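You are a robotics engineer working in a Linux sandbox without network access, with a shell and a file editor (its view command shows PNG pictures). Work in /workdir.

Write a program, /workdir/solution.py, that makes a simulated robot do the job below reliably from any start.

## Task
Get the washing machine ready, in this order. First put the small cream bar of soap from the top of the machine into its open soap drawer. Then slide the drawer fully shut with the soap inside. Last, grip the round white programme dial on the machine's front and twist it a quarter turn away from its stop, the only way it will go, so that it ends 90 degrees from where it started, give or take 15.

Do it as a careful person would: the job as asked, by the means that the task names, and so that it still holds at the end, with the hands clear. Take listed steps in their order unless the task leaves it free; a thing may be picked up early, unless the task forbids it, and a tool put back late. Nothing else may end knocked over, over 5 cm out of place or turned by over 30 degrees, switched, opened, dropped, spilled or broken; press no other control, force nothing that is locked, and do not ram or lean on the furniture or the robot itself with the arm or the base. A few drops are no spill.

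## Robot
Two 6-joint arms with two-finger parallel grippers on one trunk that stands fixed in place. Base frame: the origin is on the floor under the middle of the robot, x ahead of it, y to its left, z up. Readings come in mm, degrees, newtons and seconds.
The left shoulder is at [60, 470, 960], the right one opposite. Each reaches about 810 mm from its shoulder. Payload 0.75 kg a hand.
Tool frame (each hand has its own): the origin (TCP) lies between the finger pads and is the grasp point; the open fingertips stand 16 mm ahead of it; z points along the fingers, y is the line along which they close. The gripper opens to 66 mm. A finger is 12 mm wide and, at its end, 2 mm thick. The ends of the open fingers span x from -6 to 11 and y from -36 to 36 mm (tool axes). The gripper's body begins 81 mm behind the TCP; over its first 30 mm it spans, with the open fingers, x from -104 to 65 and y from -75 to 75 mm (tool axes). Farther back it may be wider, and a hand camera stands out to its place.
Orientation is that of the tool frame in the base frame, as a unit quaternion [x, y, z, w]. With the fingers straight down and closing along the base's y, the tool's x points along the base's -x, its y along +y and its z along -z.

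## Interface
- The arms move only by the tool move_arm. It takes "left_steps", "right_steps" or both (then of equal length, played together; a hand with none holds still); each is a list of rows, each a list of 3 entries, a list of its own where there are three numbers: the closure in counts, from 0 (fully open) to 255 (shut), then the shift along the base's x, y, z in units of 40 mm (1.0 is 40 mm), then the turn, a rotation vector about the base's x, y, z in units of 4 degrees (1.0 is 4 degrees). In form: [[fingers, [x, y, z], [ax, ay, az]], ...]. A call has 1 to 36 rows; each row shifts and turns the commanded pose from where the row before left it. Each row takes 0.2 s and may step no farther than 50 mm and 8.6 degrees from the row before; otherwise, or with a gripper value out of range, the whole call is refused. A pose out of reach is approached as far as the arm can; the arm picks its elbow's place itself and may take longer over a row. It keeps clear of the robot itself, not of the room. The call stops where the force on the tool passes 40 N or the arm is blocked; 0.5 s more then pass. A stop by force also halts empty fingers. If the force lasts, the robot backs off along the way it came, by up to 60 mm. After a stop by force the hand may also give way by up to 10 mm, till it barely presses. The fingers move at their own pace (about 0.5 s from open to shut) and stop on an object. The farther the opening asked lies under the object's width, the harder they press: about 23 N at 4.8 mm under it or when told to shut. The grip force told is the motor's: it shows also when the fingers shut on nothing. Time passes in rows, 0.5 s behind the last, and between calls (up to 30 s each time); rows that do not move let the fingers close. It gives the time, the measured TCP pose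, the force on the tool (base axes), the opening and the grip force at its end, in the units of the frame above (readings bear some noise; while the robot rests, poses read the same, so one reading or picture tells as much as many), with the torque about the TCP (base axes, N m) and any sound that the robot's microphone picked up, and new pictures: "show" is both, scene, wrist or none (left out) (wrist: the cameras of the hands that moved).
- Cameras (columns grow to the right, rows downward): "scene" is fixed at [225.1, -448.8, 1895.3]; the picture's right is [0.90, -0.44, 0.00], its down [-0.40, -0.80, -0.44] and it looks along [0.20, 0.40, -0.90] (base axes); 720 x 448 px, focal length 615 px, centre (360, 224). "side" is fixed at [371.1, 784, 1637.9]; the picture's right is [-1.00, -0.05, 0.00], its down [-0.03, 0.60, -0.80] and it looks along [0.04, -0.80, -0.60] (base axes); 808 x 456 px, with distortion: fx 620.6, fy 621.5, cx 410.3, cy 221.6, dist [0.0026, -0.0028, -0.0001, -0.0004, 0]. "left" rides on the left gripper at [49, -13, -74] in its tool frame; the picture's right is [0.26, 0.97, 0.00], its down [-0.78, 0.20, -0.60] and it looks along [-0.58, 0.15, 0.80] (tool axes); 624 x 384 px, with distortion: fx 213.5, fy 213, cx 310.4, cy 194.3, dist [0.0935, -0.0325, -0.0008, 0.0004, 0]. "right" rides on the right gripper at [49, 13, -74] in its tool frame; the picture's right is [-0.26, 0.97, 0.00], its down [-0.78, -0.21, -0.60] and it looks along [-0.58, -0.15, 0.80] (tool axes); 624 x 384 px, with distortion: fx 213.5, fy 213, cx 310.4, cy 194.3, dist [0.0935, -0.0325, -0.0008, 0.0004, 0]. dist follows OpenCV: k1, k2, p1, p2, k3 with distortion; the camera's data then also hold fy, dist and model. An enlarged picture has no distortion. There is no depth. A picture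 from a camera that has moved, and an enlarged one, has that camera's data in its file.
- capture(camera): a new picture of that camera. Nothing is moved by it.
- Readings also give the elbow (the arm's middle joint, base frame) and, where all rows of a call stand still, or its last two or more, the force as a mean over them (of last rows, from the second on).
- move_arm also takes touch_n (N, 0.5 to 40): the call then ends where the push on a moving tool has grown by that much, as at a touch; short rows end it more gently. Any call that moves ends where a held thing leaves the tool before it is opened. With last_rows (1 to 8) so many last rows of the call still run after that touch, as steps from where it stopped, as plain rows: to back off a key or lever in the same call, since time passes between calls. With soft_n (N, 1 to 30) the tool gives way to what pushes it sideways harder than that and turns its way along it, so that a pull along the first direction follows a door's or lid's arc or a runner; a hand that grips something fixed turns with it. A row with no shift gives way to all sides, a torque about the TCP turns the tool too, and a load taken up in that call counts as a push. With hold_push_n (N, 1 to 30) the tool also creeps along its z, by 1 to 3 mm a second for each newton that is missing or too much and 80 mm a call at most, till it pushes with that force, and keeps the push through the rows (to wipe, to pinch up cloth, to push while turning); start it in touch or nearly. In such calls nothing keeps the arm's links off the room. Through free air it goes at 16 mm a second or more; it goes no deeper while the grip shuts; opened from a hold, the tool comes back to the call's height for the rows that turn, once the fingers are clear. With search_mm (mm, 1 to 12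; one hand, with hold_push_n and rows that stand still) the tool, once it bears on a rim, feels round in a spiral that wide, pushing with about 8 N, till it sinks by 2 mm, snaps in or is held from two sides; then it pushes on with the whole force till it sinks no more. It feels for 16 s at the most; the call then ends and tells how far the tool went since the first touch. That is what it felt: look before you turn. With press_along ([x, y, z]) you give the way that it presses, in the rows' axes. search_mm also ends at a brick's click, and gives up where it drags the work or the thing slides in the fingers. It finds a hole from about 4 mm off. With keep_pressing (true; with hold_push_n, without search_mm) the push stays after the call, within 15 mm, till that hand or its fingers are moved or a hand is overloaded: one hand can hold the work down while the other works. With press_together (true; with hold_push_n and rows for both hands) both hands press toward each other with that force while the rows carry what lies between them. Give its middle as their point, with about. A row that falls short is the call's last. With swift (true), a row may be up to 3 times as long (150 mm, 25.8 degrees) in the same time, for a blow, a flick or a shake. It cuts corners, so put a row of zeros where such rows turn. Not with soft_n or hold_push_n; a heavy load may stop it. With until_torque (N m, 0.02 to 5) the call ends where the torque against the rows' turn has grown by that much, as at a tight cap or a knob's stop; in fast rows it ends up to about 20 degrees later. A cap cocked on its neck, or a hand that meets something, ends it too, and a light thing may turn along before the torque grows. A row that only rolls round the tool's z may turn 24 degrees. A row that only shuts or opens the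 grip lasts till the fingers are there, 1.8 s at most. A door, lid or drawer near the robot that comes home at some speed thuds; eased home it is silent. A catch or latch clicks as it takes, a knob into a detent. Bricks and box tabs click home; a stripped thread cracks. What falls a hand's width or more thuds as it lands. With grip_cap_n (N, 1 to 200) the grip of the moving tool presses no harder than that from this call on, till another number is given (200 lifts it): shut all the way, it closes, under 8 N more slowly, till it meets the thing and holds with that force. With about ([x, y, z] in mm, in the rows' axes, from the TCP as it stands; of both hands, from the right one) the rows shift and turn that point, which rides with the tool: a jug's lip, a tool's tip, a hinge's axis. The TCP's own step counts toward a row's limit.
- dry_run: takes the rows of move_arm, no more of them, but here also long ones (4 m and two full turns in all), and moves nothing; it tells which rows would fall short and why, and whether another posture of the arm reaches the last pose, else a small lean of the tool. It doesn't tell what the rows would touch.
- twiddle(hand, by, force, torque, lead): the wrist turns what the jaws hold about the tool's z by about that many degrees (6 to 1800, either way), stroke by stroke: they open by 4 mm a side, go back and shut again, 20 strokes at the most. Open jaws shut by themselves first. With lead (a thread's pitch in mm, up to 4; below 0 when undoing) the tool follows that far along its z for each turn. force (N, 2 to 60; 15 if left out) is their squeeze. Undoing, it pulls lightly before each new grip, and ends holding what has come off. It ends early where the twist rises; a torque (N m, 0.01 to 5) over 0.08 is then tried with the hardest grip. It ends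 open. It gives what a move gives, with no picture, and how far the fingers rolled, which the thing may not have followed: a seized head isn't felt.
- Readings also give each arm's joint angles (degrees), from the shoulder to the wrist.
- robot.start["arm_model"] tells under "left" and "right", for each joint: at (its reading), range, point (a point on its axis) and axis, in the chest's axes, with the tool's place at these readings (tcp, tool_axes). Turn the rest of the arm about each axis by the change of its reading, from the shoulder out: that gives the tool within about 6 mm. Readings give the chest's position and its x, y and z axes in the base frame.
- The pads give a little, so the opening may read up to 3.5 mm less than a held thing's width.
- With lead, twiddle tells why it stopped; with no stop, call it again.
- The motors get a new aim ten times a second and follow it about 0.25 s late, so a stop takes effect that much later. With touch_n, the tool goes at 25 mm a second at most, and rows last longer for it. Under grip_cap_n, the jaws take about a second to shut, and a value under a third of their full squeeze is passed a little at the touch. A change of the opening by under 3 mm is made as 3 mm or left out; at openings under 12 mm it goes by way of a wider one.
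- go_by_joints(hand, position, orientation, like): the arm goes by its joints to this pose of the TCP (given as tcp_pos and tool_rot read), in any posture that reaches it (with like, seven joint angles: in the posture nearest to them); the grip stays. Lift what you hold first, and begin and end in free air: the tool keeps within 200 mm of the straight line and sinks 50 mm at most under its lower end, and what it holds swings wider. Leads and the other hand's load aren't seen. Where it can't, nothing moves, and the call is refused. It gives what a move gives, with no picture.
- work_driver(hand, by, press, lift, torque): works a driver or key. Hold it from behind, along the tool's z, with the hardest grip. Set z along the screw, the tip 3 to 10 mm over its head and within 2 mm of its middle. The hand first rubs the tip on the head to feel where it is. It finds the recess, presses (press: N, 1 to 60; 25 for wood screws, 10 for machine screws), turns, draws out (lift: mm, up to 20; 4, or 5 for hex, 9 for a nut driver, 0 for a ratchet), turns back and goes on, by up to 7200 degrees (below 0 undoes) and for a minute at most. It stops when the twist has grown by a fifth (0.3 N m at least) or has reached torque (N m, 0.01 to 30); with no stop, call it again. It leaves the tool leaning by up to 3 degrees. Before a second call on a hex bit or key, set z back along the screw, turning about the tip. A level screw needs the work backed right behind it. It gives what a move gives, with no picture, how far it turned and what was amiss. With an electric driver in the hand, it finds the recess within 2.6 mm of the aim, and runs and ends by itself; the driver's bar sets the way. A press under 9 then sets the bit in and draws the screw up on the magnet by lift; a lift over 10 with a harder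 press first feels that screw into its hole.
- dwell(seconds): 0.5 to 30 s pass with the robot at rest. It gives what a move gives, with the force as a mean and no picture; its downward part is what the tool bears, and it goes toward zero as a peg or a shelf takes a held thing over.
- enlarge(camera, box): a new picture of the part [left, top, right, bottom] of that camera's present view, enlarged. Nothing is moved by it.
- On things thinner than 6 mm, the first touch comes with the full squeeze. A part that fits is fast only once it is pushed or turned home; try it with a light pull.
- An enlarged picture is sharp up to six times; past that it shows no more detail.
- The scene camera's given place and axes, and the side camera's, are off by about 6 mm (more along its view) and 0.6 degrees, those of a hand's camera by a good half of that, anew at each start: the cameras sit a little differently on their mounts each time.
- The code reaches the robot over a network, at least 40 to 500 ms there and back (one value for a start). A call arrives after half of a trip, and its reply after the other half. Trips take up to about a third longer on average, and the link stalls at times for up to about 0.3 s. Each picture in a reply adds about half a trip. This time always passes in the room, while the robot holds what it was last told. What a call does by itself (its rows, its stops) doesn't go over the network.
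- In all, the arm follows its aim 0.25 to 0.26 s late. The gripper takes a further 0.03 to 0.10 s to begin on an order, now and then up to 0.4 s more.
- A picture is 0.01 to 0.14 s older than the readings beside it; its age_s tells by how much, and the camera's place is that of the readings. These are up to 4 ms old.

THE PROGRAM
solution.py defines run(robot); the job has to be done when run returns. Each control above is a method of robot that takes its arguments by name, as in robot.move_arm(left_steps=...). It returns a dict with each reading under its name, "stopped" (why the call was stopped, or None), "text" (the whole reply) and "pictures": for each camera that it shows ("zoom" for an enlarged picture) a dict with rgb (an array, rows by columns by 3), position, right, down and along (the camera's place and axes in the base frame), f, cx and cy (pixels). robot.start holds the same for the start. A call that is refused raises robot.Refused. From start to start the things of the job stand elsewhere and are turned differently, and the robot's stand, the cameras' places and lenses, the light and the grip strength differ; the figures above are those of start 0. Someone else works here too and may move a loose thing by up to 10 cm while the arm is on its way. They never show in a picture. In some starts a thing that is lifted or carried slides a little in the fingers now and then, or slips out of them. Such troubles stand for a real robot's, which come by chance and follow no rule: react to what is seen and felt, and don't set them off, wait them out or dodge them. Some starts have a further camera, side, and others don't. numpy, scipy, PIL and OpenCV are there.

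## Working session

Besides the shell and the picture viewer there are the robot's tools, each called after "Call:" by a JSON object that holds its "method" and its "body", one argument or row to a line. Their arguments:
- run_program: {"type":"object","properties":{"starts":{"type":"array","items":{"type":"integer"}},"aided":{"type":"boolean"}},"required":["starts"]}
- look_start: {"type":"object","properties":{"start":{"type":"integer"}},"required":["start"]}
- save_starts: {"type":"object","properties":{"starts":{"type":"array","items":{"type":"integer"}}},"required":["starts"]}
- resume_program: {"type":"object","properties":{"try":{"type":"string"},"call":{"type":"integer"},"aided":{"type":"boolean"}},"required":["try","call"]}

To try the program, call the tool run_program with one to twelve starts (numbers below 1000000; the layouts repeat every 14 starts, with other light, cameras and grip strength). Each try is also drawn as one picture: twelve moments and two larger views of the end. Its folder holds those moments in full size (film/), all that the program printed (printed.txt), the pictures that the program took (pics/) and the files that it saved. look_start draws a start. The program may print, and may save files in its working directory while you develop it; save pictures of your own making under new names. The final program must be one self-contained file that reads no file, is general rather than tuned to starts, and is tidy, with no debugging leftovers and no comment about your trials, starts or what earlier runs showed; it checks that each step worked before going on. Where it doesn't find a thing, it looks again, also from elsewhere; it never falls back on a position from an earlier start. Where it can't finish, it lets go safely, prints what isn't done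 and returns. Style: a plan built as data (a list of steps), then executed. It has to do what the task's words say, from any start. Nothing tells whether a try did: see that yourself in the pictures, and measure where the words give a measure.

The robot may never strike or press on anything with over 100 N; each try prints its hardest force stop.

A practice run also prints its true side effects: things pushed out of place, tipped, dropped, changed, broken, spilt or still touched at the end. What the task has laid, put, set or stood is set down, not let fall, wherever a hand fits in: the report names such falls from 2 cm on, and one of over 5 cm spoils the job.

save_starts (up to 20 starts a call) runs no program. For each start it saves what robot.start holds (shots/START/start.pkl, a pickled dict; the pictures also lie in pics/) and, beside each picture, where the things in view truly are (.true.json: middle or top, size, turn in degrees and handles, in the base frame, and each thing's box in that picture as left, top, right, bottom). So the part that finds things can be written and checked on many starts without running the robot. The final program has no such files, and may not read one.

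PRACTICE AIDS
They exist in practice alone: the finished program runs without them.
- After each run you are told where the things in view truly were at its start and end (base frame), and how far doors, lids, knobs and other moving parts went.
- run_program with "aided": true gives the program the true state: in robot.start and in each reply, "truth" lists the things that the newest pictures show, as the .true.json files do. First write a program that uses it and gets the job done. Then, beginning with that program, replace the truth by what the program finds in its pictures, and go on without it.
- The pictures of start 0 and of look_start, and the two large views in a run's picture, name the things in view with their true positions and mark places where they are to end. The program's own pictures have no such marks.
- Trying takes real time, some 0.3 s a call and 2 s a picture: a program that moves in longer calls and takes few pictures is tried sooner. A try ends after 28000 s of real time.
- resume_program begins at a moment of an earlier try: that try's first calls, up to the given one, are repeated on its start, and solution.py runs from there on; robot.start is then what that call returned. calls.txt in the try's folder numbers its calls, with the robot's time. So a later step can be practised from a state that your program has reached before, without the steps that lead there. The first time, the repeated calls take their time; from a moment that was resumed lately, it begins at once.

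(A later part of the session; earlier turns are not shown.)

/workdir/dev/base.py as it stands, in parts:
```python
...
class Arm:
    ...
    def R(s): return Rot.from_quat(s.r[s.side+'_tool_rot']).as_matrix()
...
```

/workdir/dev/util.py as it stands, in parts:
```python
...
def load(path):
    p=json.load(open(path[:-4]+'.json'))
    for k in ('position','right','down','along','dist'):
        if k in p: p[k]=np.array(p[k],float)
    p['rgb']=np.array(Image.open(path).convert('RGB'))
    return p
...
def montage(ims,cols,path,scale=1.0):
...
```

Call:
{"method": "run_program", "body": {
  "starts": [4,0,2],
  "aided": true
}}

```text
start 4: the program ran to its end; ended at 44 s after 39 calls; force stops 0; side effects: none; picture: runs/004_start4/film.png
truly, at the start (base frame, mm): guest soap middle [590.0, -266.0, 860.0], turned 169.0 degrees; washing machine soap drawer middle [387.0, 16.0, 770.0], slid to 170.0 (shut 0.0, open 200.0); washing machine program dial middle [466.0, -165.0, 776.0], turned to 0.0 degrees (shut 0.0, open 315.0); washing powder cup middle [525.0, 10.0, 905.0], turned -90.0 degrees
truly, at the end (base frame, mm): guest soap middle [590.0, -266.0, 860.0], turned 169.0 degrees; washing machine soap drawer middle [387.0, 16.0, 770.0], slid to 170.0 (shut 0.0, open 200.0); washing machine program dial middle [466.0, -165.0, 776.0], turned to 0.0 degrees (shut 0.0, open 315.0); washing machine power button middle [474.0, -320.0, 760.0], slid to -0.0 (shut 0.0, open 2.0); washing powder cup middle [525.0, 10.0, 905.0], turned -90.0 degrees; washing machine start button middle [474.0, -425.0, 760.0], slid to -0.0 (shut 0.0, open 2.0); washing machine door middle [473.0, -172.0, 442.0], turned to 0.0 degrees (shut 0.0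, open 130.0)
truly, parts that move: washing machine soap drawer slides from 0 (shut) to 200 (open) mm: 170 at the start, 170 to 170 on the way, 170 at the end; washing machine program dial turns from 0 (shut) to 315 (open) degrees: 0 at the start, 0 to 0 on the way, 0 at the end; washing machine start button slides from 0 (shut) to 2 (open) mm: -0 at the start, -0 to -0 on the way, -0 at the end; washing machine power button slides from 0 (shut) to 2 (open) mm: -0 at the start, -0 to -0 on the way, -0 at the end; washing machine door turns from 0 (shut) to 130 (open) degrees: 0 at the start, 0 to 0 on the way, 0 at the end
left goto [ 330.  250. 1150.] err [ 3.8 -5.3 -3.3] [0.2 0.7 0.1] q [ 39.3   2.1   0.   70.6   0.4 108.   39.4] F [ 4.  -4.4 -1.3]
left goto [ 300.  640. 1120.] err [-6.5  2.1 11.3] [-1.7 -0.2 -0.3] q [-37.5 -11.2   0.   88.7   1.5 103.3 -37.5] F [ -9.8  -8.1 -10.1]
right goto [ 330. -500. 1150.] err [ 2.  -1.2 -2.7] [-0.5  0.8  0.1] q [ -6.1 -13.6   0.   87.8  -0.6 106.5  -6.4] F [-3.  -0.5 -8.9]
right goto [ 280. -700. 1120.] err [-4.7  3.6  2.6] [ 0.1 -0.3 -0.3] q [-46.7  -8.    0.   87.    0.3 100.8 -46.4] F [-6.4  8.3 -7.8]
right goto [ 330. -400. 1100.] err [ 4.6 -3.   1.1] [-0.5 -0.1 -0.2] q [ 11.5 -30.2   0.  113.9   3.2  71.6  -8.7] F [9.5 0.4 7. ]
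right goto [ 456. -225. 1000.] err [-5.5 -5.9 -1.9] [-0.6 -0.1  0.4] q [ 37.4   3.9   0.  102.4 -18.4  48.4  36. ] F [-9.4 -8.1 -1.6]
right goto [416. -65. 960.] err [ 1.1  0.4 -1.7] [-0.6 -0.1  0.6] q [  56.4   24.2    0.    80.9  -26.    56.2 -123.4] F [ -8.7 -13.5  -2.6]
right goto [386.  59. 920.] err [ 0.2 -1.3 -1.3] [-0.3 -0.2 -0.3] q [  66.5   46.5    0.    50.3  -29.    67.3 -115.7] F [ -3.3 -10.2   2.6]
right goto [386.  59. 870.] err [-2.  -1.  -6.7] [-0.3  0.2  0.3] q [  66.7   49.2    0.    55.9  -30.7   60.  -111.7] F [2.7 8.3 2.5]
right goto [386.  59. 920.] err [ -3.4  -2.2 -39.5] [ -0.9  -0.3 -19.6] q [  59.2   42.4    0.    62.9   -2.9   50.5 -175. ] F [ 0.1  0.1 -8.1]
right goto [386.  59. 870.] err [-4.4 -0.7 14. ] [  4.7   4.9 -23.5] q [  59.6   42.3    0.    62.4   -3.9   50.9 -175.2] F [ 6.9 12.2 -4.2]
right goto [386.  59. 930.] err [-1.7  0.4  3.6] [-0.1 -0.3 -0.1] q [  66.8   46.1    0.    48.3  -28.7   69.3 -116.7] F [1.6 4.5 4.9]
right goto [ 386. -165.  930.] err [-0.1 -0.4  0.6] [ 0.1 -0.2 -0.2] q [ 58.8  10.1   0.  115.3 -59.3  44.9 -80.6] F [ 6.5 13.2 -2.9]
right goto [ 416. -165.  850.] err [-0.5 -4.8 -1.9] [-0.5  0.2 -0.3] q [ 58.8  27.    0.  120.  -97.5  48.6 -39.2] F [-5.2 -8.8  4.9]
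right goto [ 426. -165.  810.] err [-0.2  0.3 -2.1] [-0.2 -0.   0.1] q [  59.8   39.7    0.   117.6 -110.7   60.3  -22.8] F [-2.4 -7.6  7. ]

start 0: the program ran to its end; ended at 51 s after 41 calls; force stops 0; side effects: none; picture: runs/004_start0/film.png
truly, at the start (base frame, mm): guest soap middle [683.0, -202.0, 860.0], turned 152.0 degrees; washing machine soap drawer middle [437.0, 16.0, 770.0], slid to 170.0 (shut 0.0, open 200.0); washing machine program dial middle [516.0, -165.0, 776.0], turned to 0.0 degrees (shut 0.0, open 315.0); washing powder cup middle [685.0, 52.0, 905.0], turned -90.0 degrees
truly, at the end (base frame, mm): guest soap middle [683.0, -202.0, 860.0], turned 152.0 degrees; washing machine soap drawer middle [437.0, 16.0, 770.0], slid to 170.0 (shut 0.0, open 200.0); washing machine program dial middle [516.0, -165.0, 776.0], turned to 0.0 degrees (shut 0.0, open 315.0); washing machine power button middle [524.0, -320.0, 760.0], slid to -0.0 (shut 0.0, open 2.0); washing machine start button middle [524.0, -425.0, 760.0], slid to -0.0 (shut 0.0, open 2.0); washing powder cup middle [685.0, 52.0, 905.0], turned -90.0 degrees; washing machine door middle [523.0, -172.0, 442.0], turned to 0.0 degrees (shut 0.0, open 130.0)
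truly, parts that move: washing machine soap drawer slides from 0 (shut) to 200 (open) mm: 170 at the start, 170 to 170 on the way, 170 at the end; washing machine program dial turns from 0 (shut) to 315 (open) degrees: 0 at the start, 0 to 0 on the way, 0 at the end; washing machine start button slides from 0 (shut) to 2 (open) mm: -0 at the start, -0 to -0 on the way, -0 at the end; washing machine power button slides from 0 (shut) to 2 (open) mm: -0 at the start, -0 to -0 on the way, -0 at the end; washing machine door turns from 0 (shut) to 130 (open) degrees: 0 at the start, 0 to 0 on the way, 0 at the end
left goto [ 330.  250. 1150.] err [ 2.6 -3.9 -1.8] [-0.1  0.3  0. ] q [ 39.2   1.5   0.   71.1   0.4 107.7  39.2] F [ 11.  -10.3   8.9]
left goto [ 300.  640. 1120.] err [-3.4  2.7  9.1] [-1.4  0.  -0.1] q [-36.8 -10.8   0.   88.7   1.1 103.  -36.7] F [-8.5 -6.4 -8.5]
right goto [ 330. -500. 1150.] err [ 3.  -3.1 -2.7] [-0.2  1.1 -0.2] q [ -6.7 -13.1   0.   87.3  -0.3 106.9  -6.6] F [ -2.3   0.5 -10. ]
right goto [ 280. -700. 1120.] err [-5.   6.9  3. ] [ 0.2 -1.   0.2] q [-46.6  -8.8   0.   87.8   0.9 100.3 -46.7] F [ -7.5  10.4 -10. ]
right goto [ 330. -400. 1100.] err [ 4.4 -6.9 -0.1] [-0.6  0.3 -0.3] q [ 10.6 -30.1   0.  113.9   3.5  72.   -9.5] F [10.5  0.2  8.3]
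right goto [ 506. -225. 1000.] err [-7.3 -0.7 -0.8] [-0.5  0.  -0.2] q [ 33.9  11.5   0.   91.9 -15.9  50.2  31.4] F [-12.6 -10.1  -1.8]
right goto [466. -65. 960.] err [-0.1  1.2 -0.4] [-0.2 -0.3  0.2] q [  51.8   30.     0.    71.1  -23.6   57.8 -129.5] F [-13.1 -18.3  -2.5]
right goto [436.  59. 920.] err [ 0.4  0.5 -5.8] [-0.3  0.  -0.1] q [  62.    55.2    0.    34.6  -26.4   71.5 -123.7] F [ 9.7 16.6  3. ]
right goto [436.  59. 870.] err [-1.  -0.3 -0.8] [-0.2 -0.2  0.1] q [  62.1   55.5    0.    42.7  -28.2   63.8 -119.4] F [-2.1 -4.5  4.2]
right goto [436.  59. 920.] err [ -5.6  -2.  -51.5] [ -1.   -0.5 -23.1] q [  55.6   49.8    0.    51.4   -2.9   54.6 -175.3] F [ 0.1 -1.  -8.6]
right goto [436.  59. 870.] err [-4.6 -1.9  1.5] [  5.2   5.2 -27.7] q [  55.7   49.7    0.    51.    -3.3   54.8 -175.3] F [ 6.6  8.  -5.4]
right goto [436.  59. 930.] err [ -4.5   0.  -17.2] [-1.3  0.3 -0.1] q [  62.5   55.2    0.    34.7  -26.6   72.5 -123.7] F [11.9 26.   1.8]
right goto [ 436. -165.  930.] err [ 0.7 -1.5  2.3] [ 0.6 -0.   0.1] q [ 52.1  14.1   0.  108.8 -57.4  41.1 -88. ] F [ 9.6 13.  -3.1]
right goto [ 466. -165.  850.] err [-1.6 -3.  -3.3] [-0.5  0.1  0.2] q [  52.6   30.4    0.   113.3 -100.4   44.4  -42.9] F [-4.  -6.3  4.9]
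right goto [ 476. -165.  810.] err [ 0.3  0.4 -0.4] [-0.3 -0.2 -0. ] q [  53.3   41.8    0.   111.  -114.5   56.2  -26.5] F [-7.8 -8.8  7.7]

start 2: the program ran to its end; ended at 57 s after 40 calls; force stops 0; side effects: none; picture: runs/004_start2/film.png
truly, at the start (base frame, mm): guest soap middle [661.0, -287.0, 860.0], turned 44.0 degrees; washing machine soap drawer middle [487.0, -35.0, 770.0], slid to 170.0 (shut 0.0, open 200.0); washing machine program dial middle [566.0, -215.0, 776.0], turned to 0.0 degrees (shut 0.0, open 315.0); washing machine power button middle [574.0, -370.0, 760.0], slid to -0.0 (shut 0.0, open 2.0)
truly, at the end (base frame, mm): guest soap middle [661.0, -287.0, 860.0], turned 44.0 degrees; washing machine soap drawer middle [487.0, -35.0, 770.0], slid to 170.0 (shut 0.0, open 200.0); washing machine program dial middle [566.0, -215.0, 776.0], turned to 0.0 degrees (shut 0.0, open 315.0); washing machine power button middle [574.0, -370.0, 760.0], slid to -0.0 (shut 0.0, open 2.0); washing powder cup middle [735.0, 5.0, 905.0], turned -90.0 degrees; washing machine door middle [573.0, -222.0, 442.0], turned to 0.0 degrees (shut 0.0, open 130.0)
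truly, parts that move: washing machine soap drawer slides from 0 (shut) to 200 (open) mm: 170 at the start, 170 to 170 on the way, 170 at the end; washing machine program dial turns from 0 (shut) to 315 (open) degrees: 0 at the start, 0 to 0 on the way, 0 at the end; washing machine power button slides from 0 (shut) to 2 (open) mm: -0 at the start, -0 to -0 on the way, -0 at the end; washing machine start button slides from 0 (shut) to 2 (open) mm: -0 at the start, -0 to -0 on the way, -0 at the end; washing machine door turns from 0 (shut) to 130 (open) degrees: 0 at the start, 0 to 0 on the way, 0 at the end
left goto [ 330.  250. 1150.] err [ 6.2 -5.6 -1.6] [-0.1  0.7 -0.1] q [ 38.9   2.5   0.   69.8   0.6 108.2  39. ] F [ 14.4 -12.2  10.6]
left goto [ 300.  640. 1120.] err [-9.5  3.1 10.5] [-1.6 -0.6  0. ] q [-38.  -11.8   0.   89.4   1.6 102.9 -37.7] F [-10.3  -7.5  -9.9]
right goto [ 330. -500. 1150.] err [-1.5 -0.5  1.4] [ 0.3  0.1 -0.2] q [ -6.7 -14.4   0.   87.8   0.4 106.8  -6.5] F [-8.8  1.4 -9.9]
right goto [ 280. -700. 1120.] err [-0.8  2.4 -0.4] [0.9 0.1 0. ] q [-46.4  -6.8   0.   86.3   0.5 101.2 -46.3] F [-7.4  8.  -7.2]
right goto [ 330. -400. 1100.] err [ 2.9 -3.3  0. ] [-0.6  0.  -0.2] q [ 11.7 -30.4   0.  114.1   3.1  71.8  -8.7] F [8.9 0.6 7.4]
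right goto [ 556. -275. 1000.] err [-5.7 -0.7 -4.6] [-0.5  0.  -0. ] q [ 24.5  15.6   0.   86.8 -10.   49.1  18.9] F [-13.   -7.5  -3.7]
right goto [ 516. -115.  960.] err [ 0.2 -1.3  0.9] [-0.4 -0.1  0.5] q [  43.3   29.     0.    72.5  -20.    54.5 -139. ] F [-13.2 -13.1  -4. ]
right goto [486.   9. 920.] err [ 1.7  1.4 -4.4] [-0.3 -0.1 -0.2] q [  55.1   49.2    0.    45.8  -25.1   63.8 -127.9] F [ 7.4 10.5  3.1]
right goto [486.   9. 870.] err [-1.9 -0.2  1.2] [ 0.   0.1 -0.2] q [  55.2   50.1    0.    52.7  -26.8   56.6 -123.8] F [-14.6 -19.8   0. ]
right goto [486.   9. 920.] err [ -1.8  -2.1 -46.7] [  0.4  -1.3 -29.4] q [  49.1   46.7    0.    56.7   -3.    50.7 -175.3] F [10.2 11.9 -4.5]
right goto [486.   9. 870.] err [-3.1 -0.8  5. ] [  6.9   4.3 -33.7] q [  49.3   46.6    0.    56.7   -3.4   50.8 -175.4] F [ 2.8  2.8 -6.7]
right goto [486.   9. 930.] err [-1.8  2.8  5.4] [-0.1 -0.5 -0. ] q [  55.5   48.     0.    44.5  -25.1   65.7 -128.5] F [3.5 5.9 5.8]
right goto [ 486. -215.  930.] err [ 0.5 -2.5 -1.5] [ 0.2  0.1 -0.3] q [ 41.5  14.2   0.  109.4 -57.7  33.7 -94.8] F [ 6.1  3.9 -5.7]
right goto [ 516. -215.  850.] err [-1.7  1.1 -0.5] [-0.2 -0.4  0.8] q [  42.2   30.     0.   113.9 -112.3   38.5  -39.2] F [-1.1 -0.3  5.5]
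right goto [ 526. -215.  810.] err [ 0.9  0.6 -0.8] [ 0.  -0.2  0.2] q [  42.4   41.5    0.   111.9 -126.8   52.1  -22.4] F [-6.  -6.5  8.2]
```

```bash
cd /workdir/dev; python3 -c "
from util import *
import pickle
L=pickle.load(open('../runs/004_start4/log.pkl','rb'))
D={l['tag']:l for l in L}
print(list(D))
montage([D[k]['pic']['rgb'] for k in ('f0','f1','f2','f2s','f6','f7','f8','f8s')],2,'../pics/b.png',0.9)
"
```

```text
['scene', 'scene_drawer', 'side_drawer', 'f0', 'f1', 'f2', 'f2z', 'f2s', 'f3', 'f4', 'f5', 'f6', 'f7', 'f8', 'f8z', 'f8s']
```

View /workdir/pics/b.png

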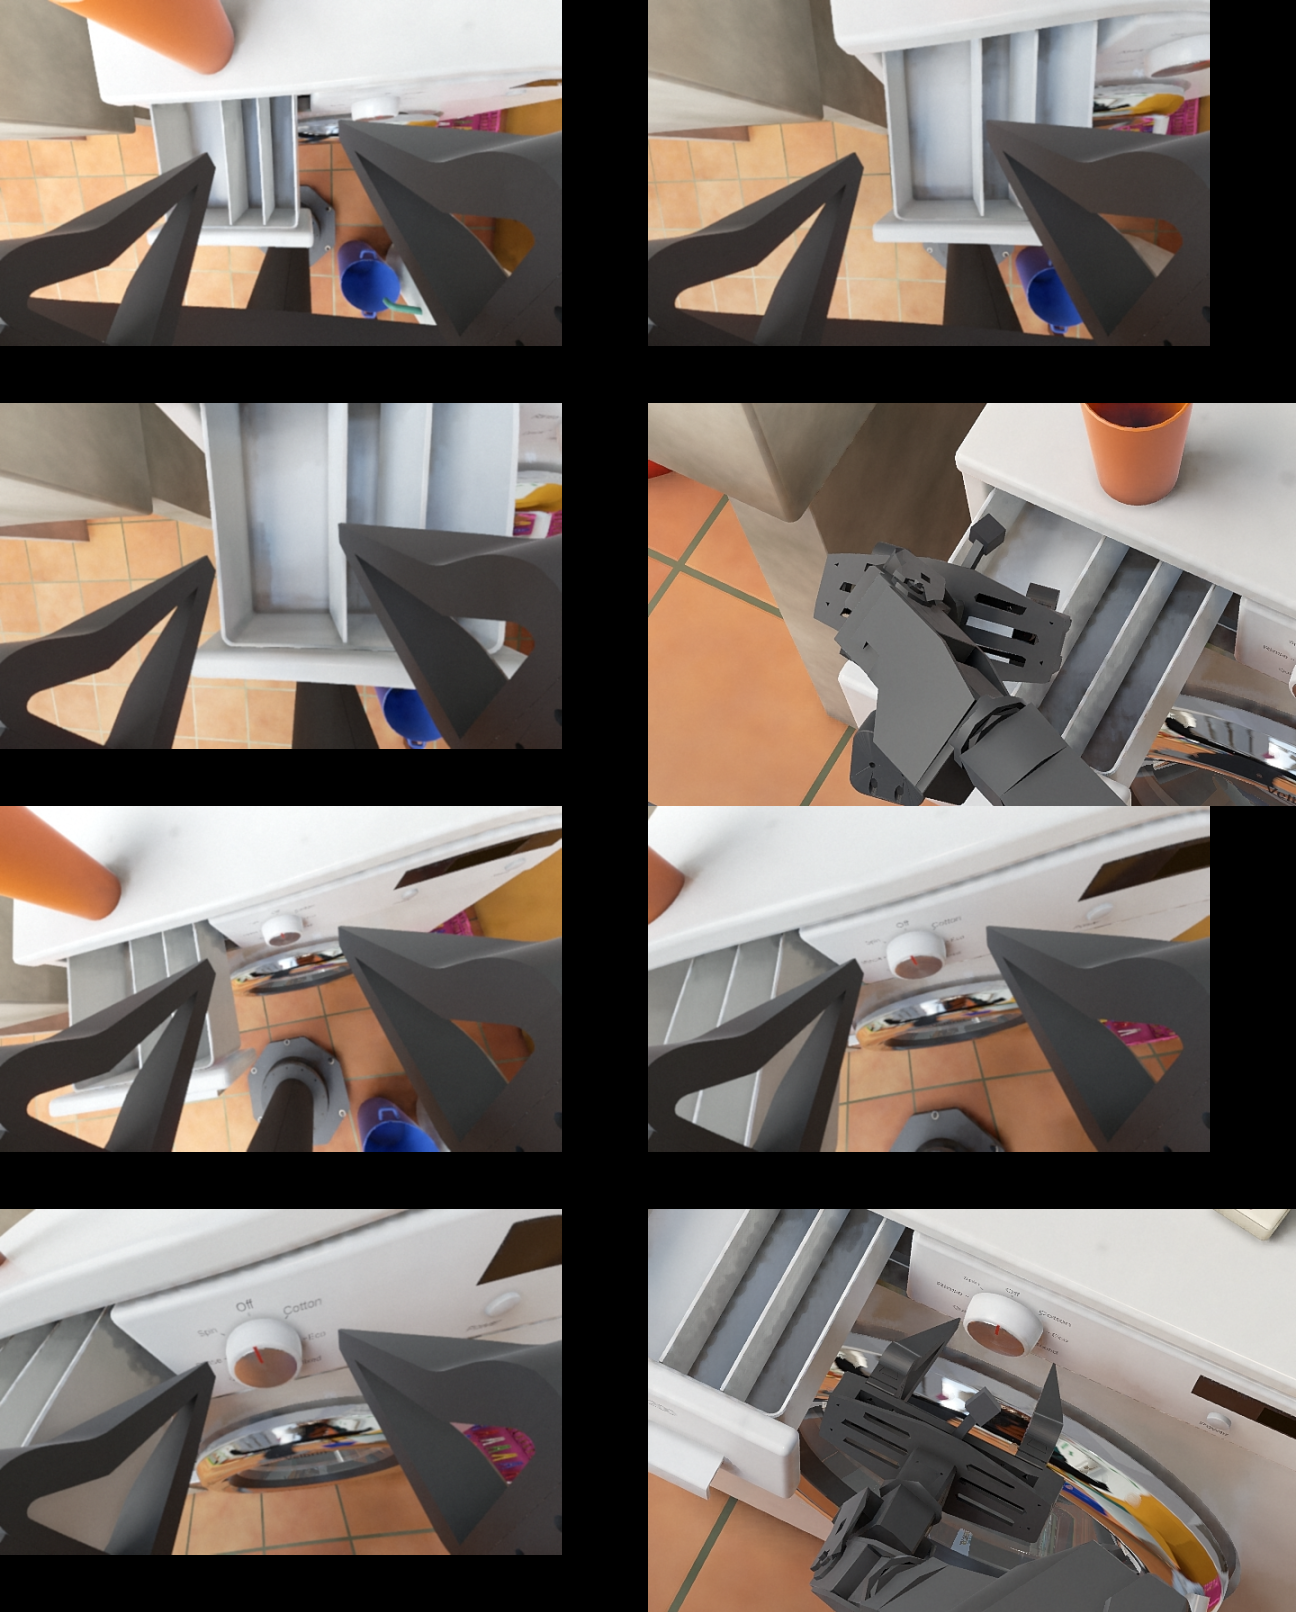

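```bash
cd /workdir/dev; python3 -c "
from util import *
import pickle
from scipy.spatial.transform import Rotation as Rot
np.set_printoptions(precision=2,suppress=True,linewidth=200)
ims=[]
for i in range(20):
    s=pickle.load(open(f'../shots/{i}/start.pkl','rb'))
    p=s['pictures']['right'];R=Rot.from_quat(s['right_tool_rot']).as_matrix()
    if i<12:print(i,R.T@(p['position']-s['right_tcp_pos']),R.T@p['along'],p['f'],p['cx'],p['cy'],p.get('dist'),p['rgb'].shape,s['right_finger_gap'], s['pictures']['side']['rgb'].shape, s['pictures']['side']['position'], 'dist' in s['pictures']['scene'])
    ims.append(p['rgb'])
montage(ims[:12],4,'../pics/a.png',0.5)
"
```

```text
0 [ 49.57  12.49 -74.11] [-0.58 -0.15  0.8 ] 213.5 310.4 194.3 [ 0.09 -0.03 -0.    0.    0.  ] (384, 624, 3) 66.1 (456, 808, 3) [ 371.1  784.  1637.9] False
1 [ 47.49  12.51 -74.22] [-0.58 -0.15  0.8 ] 213.5 310.4 194.3 [ 0.09 -0.03 -0.    0.    0.  ] (384, 624, 3) 66.0 (456, 808, 3) [ 362.2  926.4 1661.4] False
2 [ 47.85  13.05 -74.29] [-0.58 -0.15  0.8 ] 213.5 310.4 194.3 [ 0.09 -0.03 -0.    0.    0.  ] (384, 624, 3) 65.9 (456, 808, 3) [-138.8 -432.4 1457.6] False
3 [ 49.8   13.5  -74.17] [-0.58 -0.15  0.8 ] 213.5 310.4 194.3 [ 0.09 -0.03 -0.    0.    0.  ] (384, 624, 3) 66.1 (456, 808, 3) [ 573.   650.9 1791.2] False
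4 [ 48.32  11.7  -74.09] [-0.58 -0.15  0.8 ] 213.5 310.4 194.3 [ 0.09 -0.03 -0.    0.    0.  ] (384, 624, 3) 66.0 (456, 808, 3) [ 512.8  662.6 1778.4] False
5 [ 48.25  13.5  -74.42] [-0.58 -0.15  0.8 ] 213.5 310.4 194.3 [ 0.09 -0.03 -0.    0.    0.  ] (384, 624, 3) 65.9 (456, 808, 3) [ 662.3 -753.5 1863.9] False
6 [ 48.82  13.8  -74.32] [-0.58 -0.15  0.8 ] 213.5 310.4 194.3 [ 0.09 -0.03 -0.    0.    0.  ] (384, 624, 3) 66.0 (456, 808, 3) [-348.7 -566.9 1686.9] False
7 [ 49.35  12.85 -74.18] [-0.58 -0.16  0.8 ] 213.5 310.4 194.3 [ 0.09 -0.03 -0.    0.    0.  ] (384, 624, 3) 65.9 (456, 808, 3) [ 519.8  598.  1442.1] False
8 [ 48.69  13.76 -73.9 ] [-0.58 -0.15  0.8 ] 213.5 310.4 194.3 [ 0.09 -0.03 -0.    0.    0.  ] (384, 624, 3) 66.0 (456, 808, 3) [ 507.7  365.7 1645.1] False
9 [ 49.65  12.86 -74.24] [-0.58 -0.15  0.8 ] 213.5 310.4 194.3 [ 0.09 -0.03 -0.    0.    0.  ] (384, 624, 3) 66.0 (456, 808, 3) [ 399.   463.5 1570.4] False
10 [ 49.25  13.29 -74.05] [-0.58 -0.15  0.8 ] 213.5 310.4 194.3 [ 0.09 -0.03 -0.    0.    0.  ] (384, 624, 3) 66.0 (456, 808, 3) [ 312.1  554.5 1902.4] False
11 [ 49.37  13.15 -74.39] [-0.58 -0.15  0.8 ] 213.5 310.4 194.3 [ 0.09 -0.03 -0.    0.    0.  ] (384, 624, 3) 66.0 (456, 808, 3) [ 369.5  517.  1480.6] False
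```

View /workdir/pics/a.png

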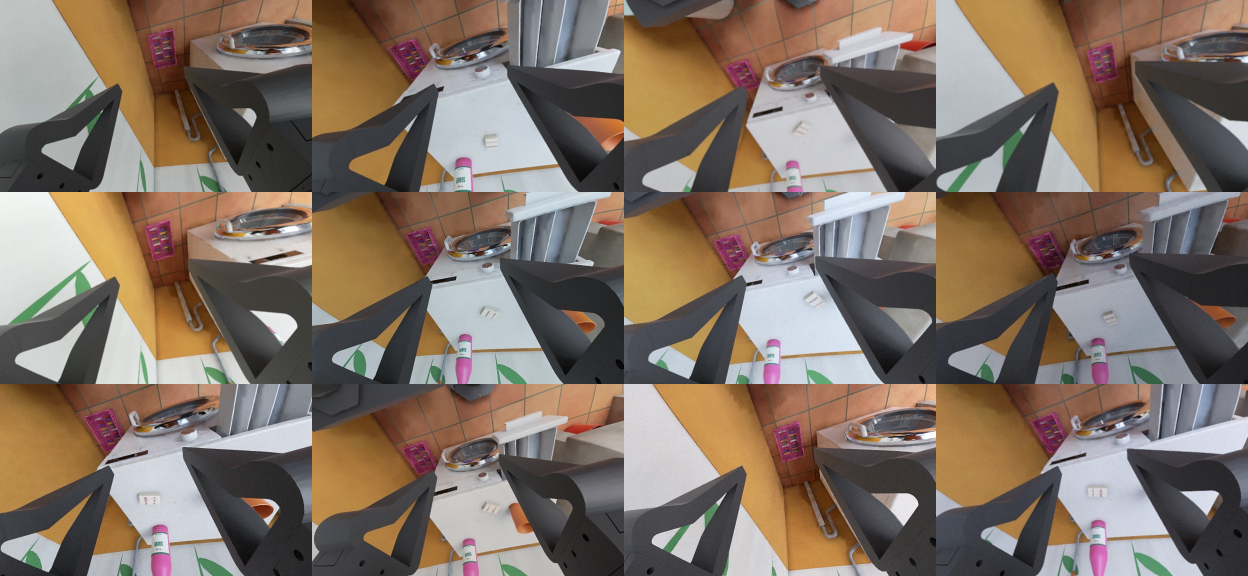

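```bash
cd /workdir/dev; python3 -c "
from util import *
import pickle
L=pickle.load(open('../runs/003_start4/log.pkl','rb'))
D={l['tag']:l for l in L}
ims=[]
for k in ('open','g70','shut'):
    im=(255*(D[k]['pic']['rgb']/255.)**0.55).astype(np.uint8)[100:]
    ims.append(cv2.resize(im,None,fx=1.5,fy=1.5,interpolation=cv2.INTER_CUBIC))
montage(ims,1,'../pics/a.png')
"
```

```text
(no output)
```

View /workdir/pics/a.png

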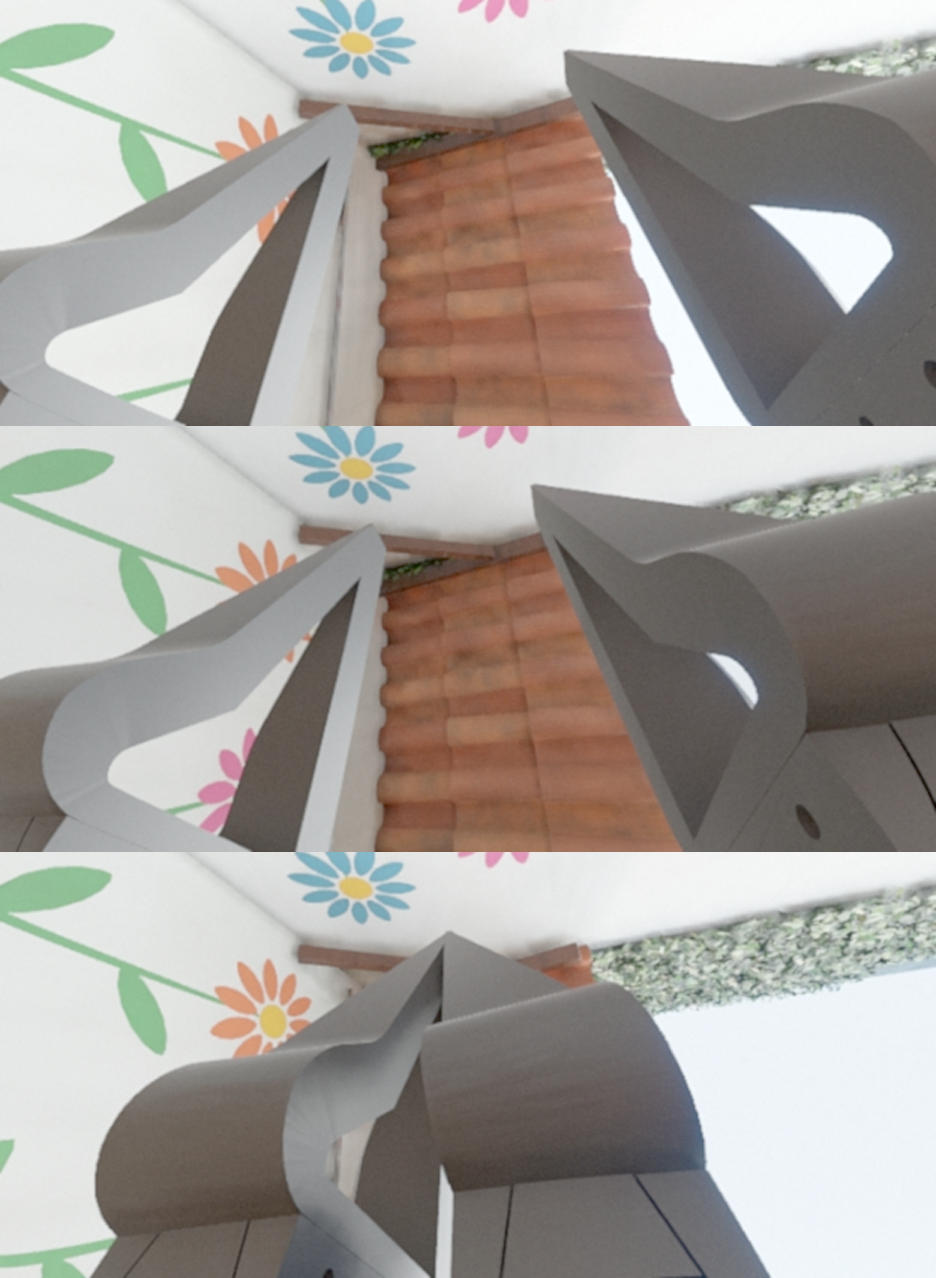

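```bash
cd /workdir/dev; cat > p1_fit.py <<'EOF'
# ---------------------------------------------------------------- geometry

def turn(degrees):
    """Rotation matrix (or matrices) of a rotation vector in degrees."""
    return Rotation.from_rotvec(np.array(degrees, float), degrees=True).as_matrix()


def turn_of(matrix):
    return Rotation.from_matrix(matrix).as_rotvec(degrees=True)


def frame(position=(0, 0, 0), axes=np.eye(3)):
    """Homogeneous pose(s) from a position and a rotation matrix."""
    position, axes = np.asarray(position, float), np.asarray(axes, float)
    pose = np.zeros(np.broadcast_shapes(position.shape[:-1], axes.shape[:-2]) + (4, 4))
    pose[..., :3, :3], pose[..., :3, 3], pose[..., 3, 3] = axes, position, 1.0
    return pose


def nudge(x):
    """Pose(s) from six numbers: a shift in mm and a rotation vector in degrees."""
    x = np.asarray(x, float)
    return frame(x[..., :3], turn(x[..., 3:6]))


def apply(pose, points):
    return np.asarray(points, float) @ np.swapaxes(pose[..., :3, :3], -1, -2) + (
        pose[..., None, :3, 3] if np.ndim(points) > 1 else pose[..., :3, 3])


def unit(v):
    v = np.asarray(v, float)
    return v / np.maximum(np.linalg.norm(v, axis=-1, keepdims=True), 1e-9)


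def wrap(angle, period=360.0):
    return (angle + period / 2) % period - period / 2


def behind_boxes(eye, points, boxes):
    """Which points are hidden from the eye by axis-aligned boxes (low, high)."""
    hidden = np.zeros(len(points), bool)
    way = points - eye
    way = np.where(np.abs(way) < 1e-9, 1e-9, way)
    for low, high in boxes:
        a, b = (np.array(low) - eye) / way, (np.array(high) - eye) / way
        enter, leave = np.minimum(a, b).max(1), np.maximum(a, b).min(1)
        hidden |= (enter < leave) & (leave > 0) & (enter < 1)
    return hidden


# ---------------------------------------------------------------- pictures

class View:
    """A picture, its lens and the pose of its camera."""

    BINS = 12

    def __init__(self, picture):
        self.rgb = np.ascontiguousarray(picture["rgb"])
        self.height, self.width = self.rgb.shape[:2]
        self.pose = frame(picture["position"], np.column_stack([picture[k] for k in ("right", "down", "along")]))
        self.focal = np.array([picture["f"], picture.get("fy", picture["f"])], float)
        self.centre = np.array([picture["cx"], picture["cy"]], float) - 0.5
        self.dist = np.array(picture.get("dist", np.zeros(5)), float)
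        self.masked = np.zeros((self.height, self.width), bool)

    def pixels(self, points):
        """Pixels of points given in the camera's frame; far outside if it can't see them."""
        xy = points[..., :2] / np.maximum(points[..., 2:], 1e-3)
        r2 = (xy ** 2).sum(-1, keepdims=True)
        if self.dist.any():
            k1, k2, p1, p2, k3 = self.dist[:5]
            x, y, s = xy[..., :1], xy[..., 1:], np.minimum(r2, 3.0)
            xy = xy * (1 + s * (k1 + s * (k2 + s * k3))) + np.concatenate(
                [2 * p1 * x * y + p2 * (s + 2 * x * x), p1 * (s + 2 * y * y) + 2 * p2 * x * y], -1)
        return np.where((points[..., 2:] > 5) & (r2 < 9), xy * self.focal + self.centre, -1e4)

    def project(self, points, pose=None):
        return self.pixels(apply(np.linalg.inv(self.pose if pose is None else pose), points))

    def rays(self, pixels):
        """Directions in the camera's frame."""
        lens = np.array([[self.focal[0], 0, self.centre[0]], [0, self.focal[1], self.centre[1]], [0, 0, 1]])
        xy = cv2.undistortPoints(np.asarray(pixels, float).reshape(-1, 1, 2), lens, self.dist)[:, 0]
        return np.column_stack([xy, np.ones(len(xy))])

    def on_plane(self, pixels, axis, value, pose=None):
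        pose = self.pose if pose is None else pose
        ways = self.rays(pixels) @ pose[:3, :3].T
        return pose[:3, 3] + ways * ((value - pose[axis, 3]) / ways[:, axis])[:, None]

    def index(self, pixels, margin=2):
        """Rows, columns and usability of pixels."""
        u, v = np.rint(pixels[..., 0]).astype(int), np.rint(pixels[..., 1]).astype(int)
        inside = (u >= margin) & (u < self.width - margin) & (v >= margin) & (v < self.height - margin)
        u, v = np.where(inside, u, 0), np.where(inside, v, 0)
        return v, u, inside & ~self.masked[v, u]

    @cached_property
    def slope(self):
        """Gradient of the picture's whiteness, in units of its noise."""
        white = np.log(self.rgb.astype(np.float32) @ np.float32([0.15, 0.3, 0.55]) + 25)
        white = cv2.GaussianBlur(white, (0, 0), 0.8)
        slope = np.dstack([cv2.Scharr(white, cv2.CV_32F, 1, 0), cv2.Scharr(white, cv2.CV_32F, 0, 1)]) / 32
        return slope / max(float(np.percentile(np.linalg.norm(slope, axis=2), 35)), 0.0015)

    @cached_property
    def edge_distance(self):
        """For each direction, the distance to the nearest edge that runs that way."""
        gx, gy = (np.clip(self.slope[..., k] * 50, -3e4, 3e4).astype(np.int16) for k in (0, 1))
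        edges = cv2.Canny(gx, gy, 130, 230, L2gradient=True) > 0
        _, labels, stats, _ = cv2.connectedComponentsWithStats(edges.astype(np.uint8))
        edges &= (stats[:, cv2.CC_STAT_AREA] >= 8)[labels] & ~self.masked
        angle = np.degrees(np.arctan2(self.slope[..., 1], self.slope[..., 0]))
        return np.stack([
            cv2.distanceTransform((~(edges & (np.abs(wrap(angle - k * 180 / self.BINS, 180)) < 17))).astype(np.uint8),
                                  cv2.DIST_L2, 3) for k in range(self.BINS)]).clip(0, 200)


def sample(image, pixels):
    pixels = np.asarray(pixels, np.float32)
    return cv2.remap(image, pixels[..., 0], pixels[..., 1], cv2.INTER_LINEAR, borderMode=cv2.BORDER_REPLICATE)


# ---------------------------------------------------------------- fitting outlines to pictures

def line(a, b, bright=(0, 0, 0), pitch=8.0):
    """Samples of an edge. Each row: point, direction, and the side that is brighter (zero if unknown)."""
    a, b = np.array(a, float), np.array(b, float)
    count = max(2, int(round(np.linalg.norm(b - a) / pitch)))
    points = a + (b - a) * ((np.arange(count) + 0.5) / count)[:, None]
    return np.stack([points, np.tile(unit(b - a), (count, 1)), np.tile(np.array(bright, float), (count, 1))], 1)


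def loop(corners, inward=0, trim=0.0, pitch=8.0):
    """Samples of a polygon's sides; inward is 1 if its inside is brighter, -1 if darker."""
    corners = np.array(corners, float)
    return np.concatenate([
        line(a + unit(b - a) * trim, b - unit(b - a) * trim, inward * unit(corners.mean(0) - (a + b) / 2), pitch)
        for a, b in zip(corners, np.roll(corners, -1, 0))])


def trace(view, outline, poses):
    """Pixels and image normals of an outline for pose(s) of it in the camera's frame."""
    here = view.pixels(apply(poses, outline[:, 0]))
    way = unit(view.pixels(apply(poses, outline[:, 0] + 0.5 * outline[:, 1])) - here)
    return here, np.stack([-way[..., 1], way[..., 0]], -1)


def resemblance(view, outline, poses, reach):
    """How near the outline lies to edges of its own direction, from 0 to 1, for each pose."""
    here, normal = trace(view, outline, poses)
    v, u, usable = view.index(here)
    bins = np.rint(np.arctan2(normal[..., 1], normal[..., 0]) / np.pi * view.BINS).astype(int) % view.BINS
    near = np.exp(-0.5 * (view.edge_distance[bins, v, u] / reach) ** 2)
    return np.where(usable, near, 0.3).mean(-1)


def match(view, outline, pose, reach):
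    """For each sample, the nearest good edge across it: pixel, normal and weight."""
    here, normal = trace(view, outline, pose)
    side = ((view.pixels(apply(pose, outline[:, 0] + 0.5 * outline[:, 2])) - here) * normal).sum(1)
    steps = np.arange(-reach - 1, reach + 1.01, 0.5)
    probes = here[:, None] + normal[:, None] * steps[:, None]
    slope = sample(view.slope, probes)
    across = (slope * normal[:, None]).sum(2)
    across = np.where((np.abs(side) > 1e-6)[:, None], across * np.sign(side)[:, None], np.abs(across))
    before, peak, after = across[:, :-2], across[:, 1:-1], across[:, 2:]
    good = (peak >= before) & (peak > after) & (peak > 2.2) & (peak > 0.85 * np.linalg.norm(slope[:, 1:-1], axis=2))
    good &= view.index(probes[:, 1:-1])[2]
    strength = np.where(good, np.abs(peak) / (np.abs(peak) + 6), 0)
    rows, best = np.arange(len(here)), (strength * np.exp(-0.5 * (steps[1:-1] / (0.7 * reach)) ** 2)).argmax(1)
    a, b, c = before[rows, best], peak[rows, best], after[rows, best]
    offset = steps[1:-1][best] + 0.25 * np.clip((a - c) / np.minimum(a - 2 * b + c, -1e-6), -1, 1)
    return here + normal * offset[:, None], normal, strength[rows, best]


class Fit(NamedTuple):
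    x: np.ndarray
    pose: np.ndarray
    support: float
    count: int
    merit: float


def settle(view, outline_for, pose_of, x, spread, reaches):
    """Draws an outline onto the edges near it. pose_of(x) is its pose in the camera's frame; x ~ N(0, spread)."""
    x, spread = np.array(x, float), np.array(spread, float)
    outline = outline_for(pose_of(x))
    if len(outline) < 6:
        return Fit(x, pose_of(x), 0.0, 0, -np.inf)
    probes = np.vstack([np.zeros(len(x)), np.diag(spread * 1e-3)])
    for reach in reaches:
        edge, normal, weight = match(view, outline, pose_of(x), reach)
        for _ in range(3):
            miss = ((view.pixels(apply(pose_of(x + probes), outline[:, 0])) - edge) * normal).sum(-1)
            slopes = (miss[1:] - miss[0]).T * 1e3
            firm = 0.5 * weight / (1 + (miss[0] / max(0.35 * reach, 0.8)) ** 2) ** 2
            x = x - spread * np.linalg.solve(slopes.T @ (slopes * firm[:, None]) + np.eye(len(x)),
                                             slopes.T @ (miss[0] * firm) + x / spread)
    pose = pose_of(x)
    outline = outline_for(pose)
    if len(outline) < 6:
        return Fit(x, pose, 0.0, 0, -np.inf)
    here = trace(view, outline, pose)[0]
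    edge, _, weight = match(view, outline, pose, reaches[-1])
    usable = view.index(here)[2]
    hits = (usable * (weight > 0) * np.exp(-(((edge - here) ** 2).sum(1) / reaches[-1] ** 2))).sum()
    merit = hits - 0.3 * usable.sum() - 0.5 * ((x / spread) ** 2).sum()
    return Fit(x, pose, hits / max(usable.sum(), 1), int(usable.sum()), merit)


def search(view, outline_for, pose_of, spread, reach, guesses=None, tries=8, fine=1.5):
    """The best fit of an outline: rough guesses are ranked, and the best few are settled."""
    spread = np.array(spread, float)
    if guesses is None:
        guesses = np.random.default_rng(0).normal(size=(3000, len(spread))) * spread
        guesses[0] = 0
    outline = outline_for(pose_of(guesses[0]))
    if len(outline) < 6:
        return Fit(guesses[0], pose_of(guesses[0]), 0.0, 0, -np.inf)
    outline = outline[::max(1, len(outline) // 130)]
    scores = np.concatenate([resemblance(view, outline, pose_of(guesses[k:k + 2000]), 0.6 * reach)
                             for k in range(0, len(guesses), 2000)])
    reaches = np.r_[np.geomspace(max(reach, fine), fine, 6), fine]
    fits = [settle(view, outline_for, pose_of, guesses[k], spread, reaches) for k in np.argsort(-scores)[:tries]]
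    return max(fits, key=lambda fit: fit.merit)

EOF
cat > p0_head.py <<'EOF'
from functools import cached_property
from typing import NamedTuple

import cv2
import numpy as np
from scipy.spatial.transform import Rotation

EOF
cat > calib.py <<'EOF'
exec(open('p0_head.py').read());exec(open('p1_fit.py').read())
import util,pickle,json
np.set_printoptions(precision=1,suppress=True,linewidth=200)
def draw(view,outline,pose,col=(255,0,0),scale=1,img=None):
    im=cv2.resize(view.rgb,None,fx=scale,fy=scale,interpolation=cv2.INTER_CUBIC) if img is None else img
    here=trace(view,outline,pose)[0];ok=view.index(here)[2]
    for u in here[ok]:
        cv2.circle(im,tuple(np.rint(((u+.5)*scale-.5)*16).astype(int)),14,col,-1,cv2.LINE_AA,4)
    return im
FP=dict(xa=6,xc=-6,zt=16,ta=2,xb=22,yb=22,xd=-20,yd=4,y0=0)
def fing(P,gap):
    out=[]
    for s in (1,-1):
        g=gap/2+P['y0']
        A=np.array([P['xa'],s*(g+P['ta']),P['zt']]);B=np.array([P['xb'],s*(g+P['yb']),-33])
        C=np.array([P['xc'],s*g,P['zt']]);D=np.array([P['xd'],s*(g+P['yd']),-50])
        out+=[line(A+(B-A)*.03,A+(B-A)*.55,(1,s*.5,0),1e9*0+np.linalg.norm(B-A)*.52/14),line(C+(D-C)*.04,C+(D-C)*.8,(-.1,-s,0),np.linalg.norm(D-C)*.76/18),
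              line([P['xa']-1,s*g,P['zt']],C+[1,0,0],(0,-s,.5),(P['xa']-P['xc']-2)/6)]
    return np.concatenate(out)
EOF
cat > t1.py <<'EOF'
from calib import *
L=pickle.load(open('../runs/003_start4/log.pkl','rb'));D={l['tag']:l for l in L}
l=D['open'];v=View(l['pic']);cam=np.linalg.inv(frame(l['p'],l['R']))@v.pose;print(cam[:3,3])
def ray(u): 
    u=np.array(u,float)/1.5+[0,100];return unit(cam[:3,:3]@v.rays([u])[0])
def tri(obs):
    A=np.zeros((3,3));b=np.zeros(3)
    for u,dy in obs:
        d=ray(u);M=np.eye(3)-np.outer(d,d);A+=M;b+=M@(cam[:3,3]-[0,dy,0])
    return np.linalg.solve(A,b)
print('tip near',tri([((566,51),33),((532,485-426),24),((449,932-852),0),((345,104),-33),((371,525-426),-24)]))
print('tip far',tri([((566,84),33),((535,516-426),24),((358,124),-33),((384,546-426),-24)]))
print('R notch',tri([((722,122),33),((638,564-426),24)]))
print('L hole',tri([((185,292),-33),((236,708-426),-24),((392,1110-852),0)]))
print('L hole apex',tri([((329,158),-33),((360,577-426),-24)]))
print('R hole base',tri([((768,408),33),((694,840-426),24)]))
for n,u,y in [('R outer',(820,68),33+15),('R outer',(820,68),33+18),('L outer',(130,220),-33-15),('L outer',(130,220),-33-18),('R pad',(740,405),36),('L pad',(255,420),-36)]:
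    d=ray(u);print(n,cam[:3,3]+d*(y-cam[1,3])/d[1])
EOF
python3 t1.py
```

```text
[ 49.1  11.9 -73.8]
tip near [ 9.9 -3.4 11.2]
tip far [ 0.4 -3.7 12.5]
R notch [ 20.3   2.4 -41.1]
L hole [ 12.7  -8.4 -47. ]
L hole apex [ 3.8 -5.2 -6.3]
R hole base [-14.1   3.2 -59.1]
R outer [ 21.6  48.  -36.3]
R outer [ 19.3  51.  -33.2]
L outer [ 22.6 -48.  -39.7]
L outer [ 21.3 -51.  -38. ]
R pad [-22.6  36.  -56.5]
L pad [ -6.2 -36.  -58. ]
```

```bash
cd /workdir/dev; cat > t2.py <<'EOF'
from calib import *
from scipy.optimize import least_squares
items=[]
for i in range(20):
    s=pickle.load(open(f'../shots/{i}/start.pkl','rb'))
    for side in ('right','left'):
        v=View(s['pictures'][side]);cam=np.linalg.inv(frame(s[side+'_tcp_pos'],Rotation.from_quat(s[side+'_tool_rot']).as_matrix()))@v.pose
        items.append((v,cam,s[side+'_finger_gap'],(i,side)))
L=pickle.load(open('../runs/003_start4/log.pkl','rb'))
for l in L:
    if l['tag'] in('open','g70','soap_far'):
        v=View(l['pic']);items.append((v,np.linalg.inv(frame(l['p'],l['R']))@v.pose,l['gap'],(4,'right')))
P=dict(xa=6,xc=-4,zt=16,ta=1,xb=18,yb=18,xd=-17,yd=3,y0=0)
keys=list(P);sp=np.array([3,3,3,.35,.35,.35])
groups=sorted({it[3] for it in items})
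for rnd in range(4):
    M=[];X={}
    for v,cam,gap,g in items:
        o=fing(P,gap);f=search(v,lambda p:o,lambda x:np.linalg.inv(cam@nudge(x)),sp*1.3,8 if rnd<2 else 5)
        e,n,w=match(v,o,f.pose,3 if rnd<2 else 1.5);M.append((e,n,w*(f.support>.4)));X[g]=f.x
        if rnd==3 and g[1]=='right':print(g,f.x,round(f.support,2),f.count)
    def res(z):
        Q=dict(zip(keys,z[:len(keys)]));xs=z[len(keys):].reshape(-1,6);r=[(xs/sp).ravel(),[(Q['zt']-16)*3,Q['y0']*.5]]
        for (v,cam,gap,g),(e,n,w) in zip(items,M):
            d=((v.pixels(apply(np.linalg.inv(cam@nudge(xs[groups.index(g)])),fing(Q,gap)[:,0]))-e)*n).sum(1)
            r.append(np.where(w>0,d,0)*np.sqrt(w)/np.sqrt(1+(d/1.5)**2))
        return np.concatenate(r)
    z=least_squares(res,np.r_[[P[k] for k in keys],np.concatenate([X[g] for g in groups])],max_nfev=6).x
    P=dict(zip(keys,z[:len(keys)]));print({k:round(float(a),2) for k,a in P.items()}, z[len(keys):].reshape(-1,6).std(0))
ims=[]
for v,cam,gap,g in items[0:8:2]:
    ims.append(draw(v,fing(P,gap),np.linalg.inv(cam@nudge(z[len(keys):].reshape(-1,6)[groups.index(g)])))[90:])
util.montage(ims,2,'../pics/a.png')
EOF
time python3 t2.py
```

```text
{'xa': 7.92, 'xc': -1.67, 'zt': 15.93, 'ta': 2.96, 'xb': 18.71, 'yb': 21.61, 'xd': -23.7, 'yd': 5.88, 'y0': 0.43} [2.7 1.8 4.2 0.1 0.1 0.1]
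{'xa': 8.08, 'xc': -1.72, 'zt': 15.94, 'ta': 2.3, 'xb': 18.2, 'yb': 22.67, 'xd': -25.3, 'yd': 6.42, 'y0': 0.5} [2.6 1.8 4.1 0.1 0.2 0.2]
{'xa': 8.01, 'xc': -1.72, 'zt': 15.93, 'ta': 2.54, 'xb': 18.11, 'yb': 22.99, 'xd': -25.38, 'yd': 6.46, 'y0': 0.5} [2.6 1.8 4.1 0.1 0.2 0.2]
(0, 'right') [ 1.3 -0.1 -0.4 -0.   0.3 -0.6] 0.85 76
(1, 'right') [-3.1 -1.3  0.  -0.1 -0.1  0. ] 0.86 76
(2, 'right') [-2.6 -2.7  5.3 -0.  -0.2  0.1] 0.68 76
(3, 'right') [-2.2  0.9 11.3 -0.1 -0.3  0. ] 0.95 76
(4, 'right') [ 4.  -1.4  1.5  0.2  0.1 -0.3] 0.91 76
(5, 'right') [ 1.9 -1.1  0.5 -0.1  0.2 -0. ] 0.9 76
(6, 'right') [-0.5  0.3  2.  -0.2 -0.1  0.2] 0.94 76
(7, 'right') [ 0.4  2.1  5.5 -0.2 -0.   0.1] 0.64 76
(8, 'right') [ 6.6  1.3  2.4 -0.3  0.3 -0. ] 0.95 76
(9, 'right') [ 1.  -0.8 -8.7  0.   0.  -0. ] 0.77 76
(10, 'right') [ 0.9  2.4 -0.4 -0.  -0.1 -0.1] 0.86 76
(11, 'right') [-1.6  2.4 -3.3 -0.   0.  -0.1] 0.96 76
(12, 'right') [ 0.9 -1.7 -4.3 -0.1  0.  -0.1] 0.84 76
(13, 'right') [-2.5  2.6 -2.  -0.1 -0.1  0.1] 0.84 76
(14, 'right') [-0.  -1.1  0.9  0.1  0.1  0.1] 0.83 76
(15, 'right') [-4.1  0.3 -1.2  0.2  0.   0.2] 0.81 76
(16, 'right') [-1.4  1.3 -3.   0.  -0.3  0.1] 0.95 76
(17, 'right') [ 0.5  0.1  1.6  0.  -0.1 -0.2] 0.88 76
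(18, 'right') [ 0.8 -0.1 -2.2  0.   0.1 -0.1] 0.81 76
(19, 'right') [-1.2  0.8 -0.  -0.1 -0.2 -0.1] 0.99 76
(4, 'right') [ 3.2 -0.6 -0.8  0.1  0.1 -0.1] 0.52 76
(4, 'right') [ 4.1 -1.4  1.   0.1  0.1 -0.2] 0.42 76
(4, 'right') [ 3.9 -1.9  1.6  0.2  0.1 -0.4] 0.97 76
{'xa': 8.03, 'xc': -1.72, 'zt': 15.93, 'ta': 2.48, 'xb': 18.07, 'yb': 23.12, 'xd': -25.37, 'yd': 6.45, 'y0': 0.5} [2.6 1.8 4.1 0.1 0.2 0.2]
real	3m16.316s
user	3m18.458s
sys	0m1.371s
```

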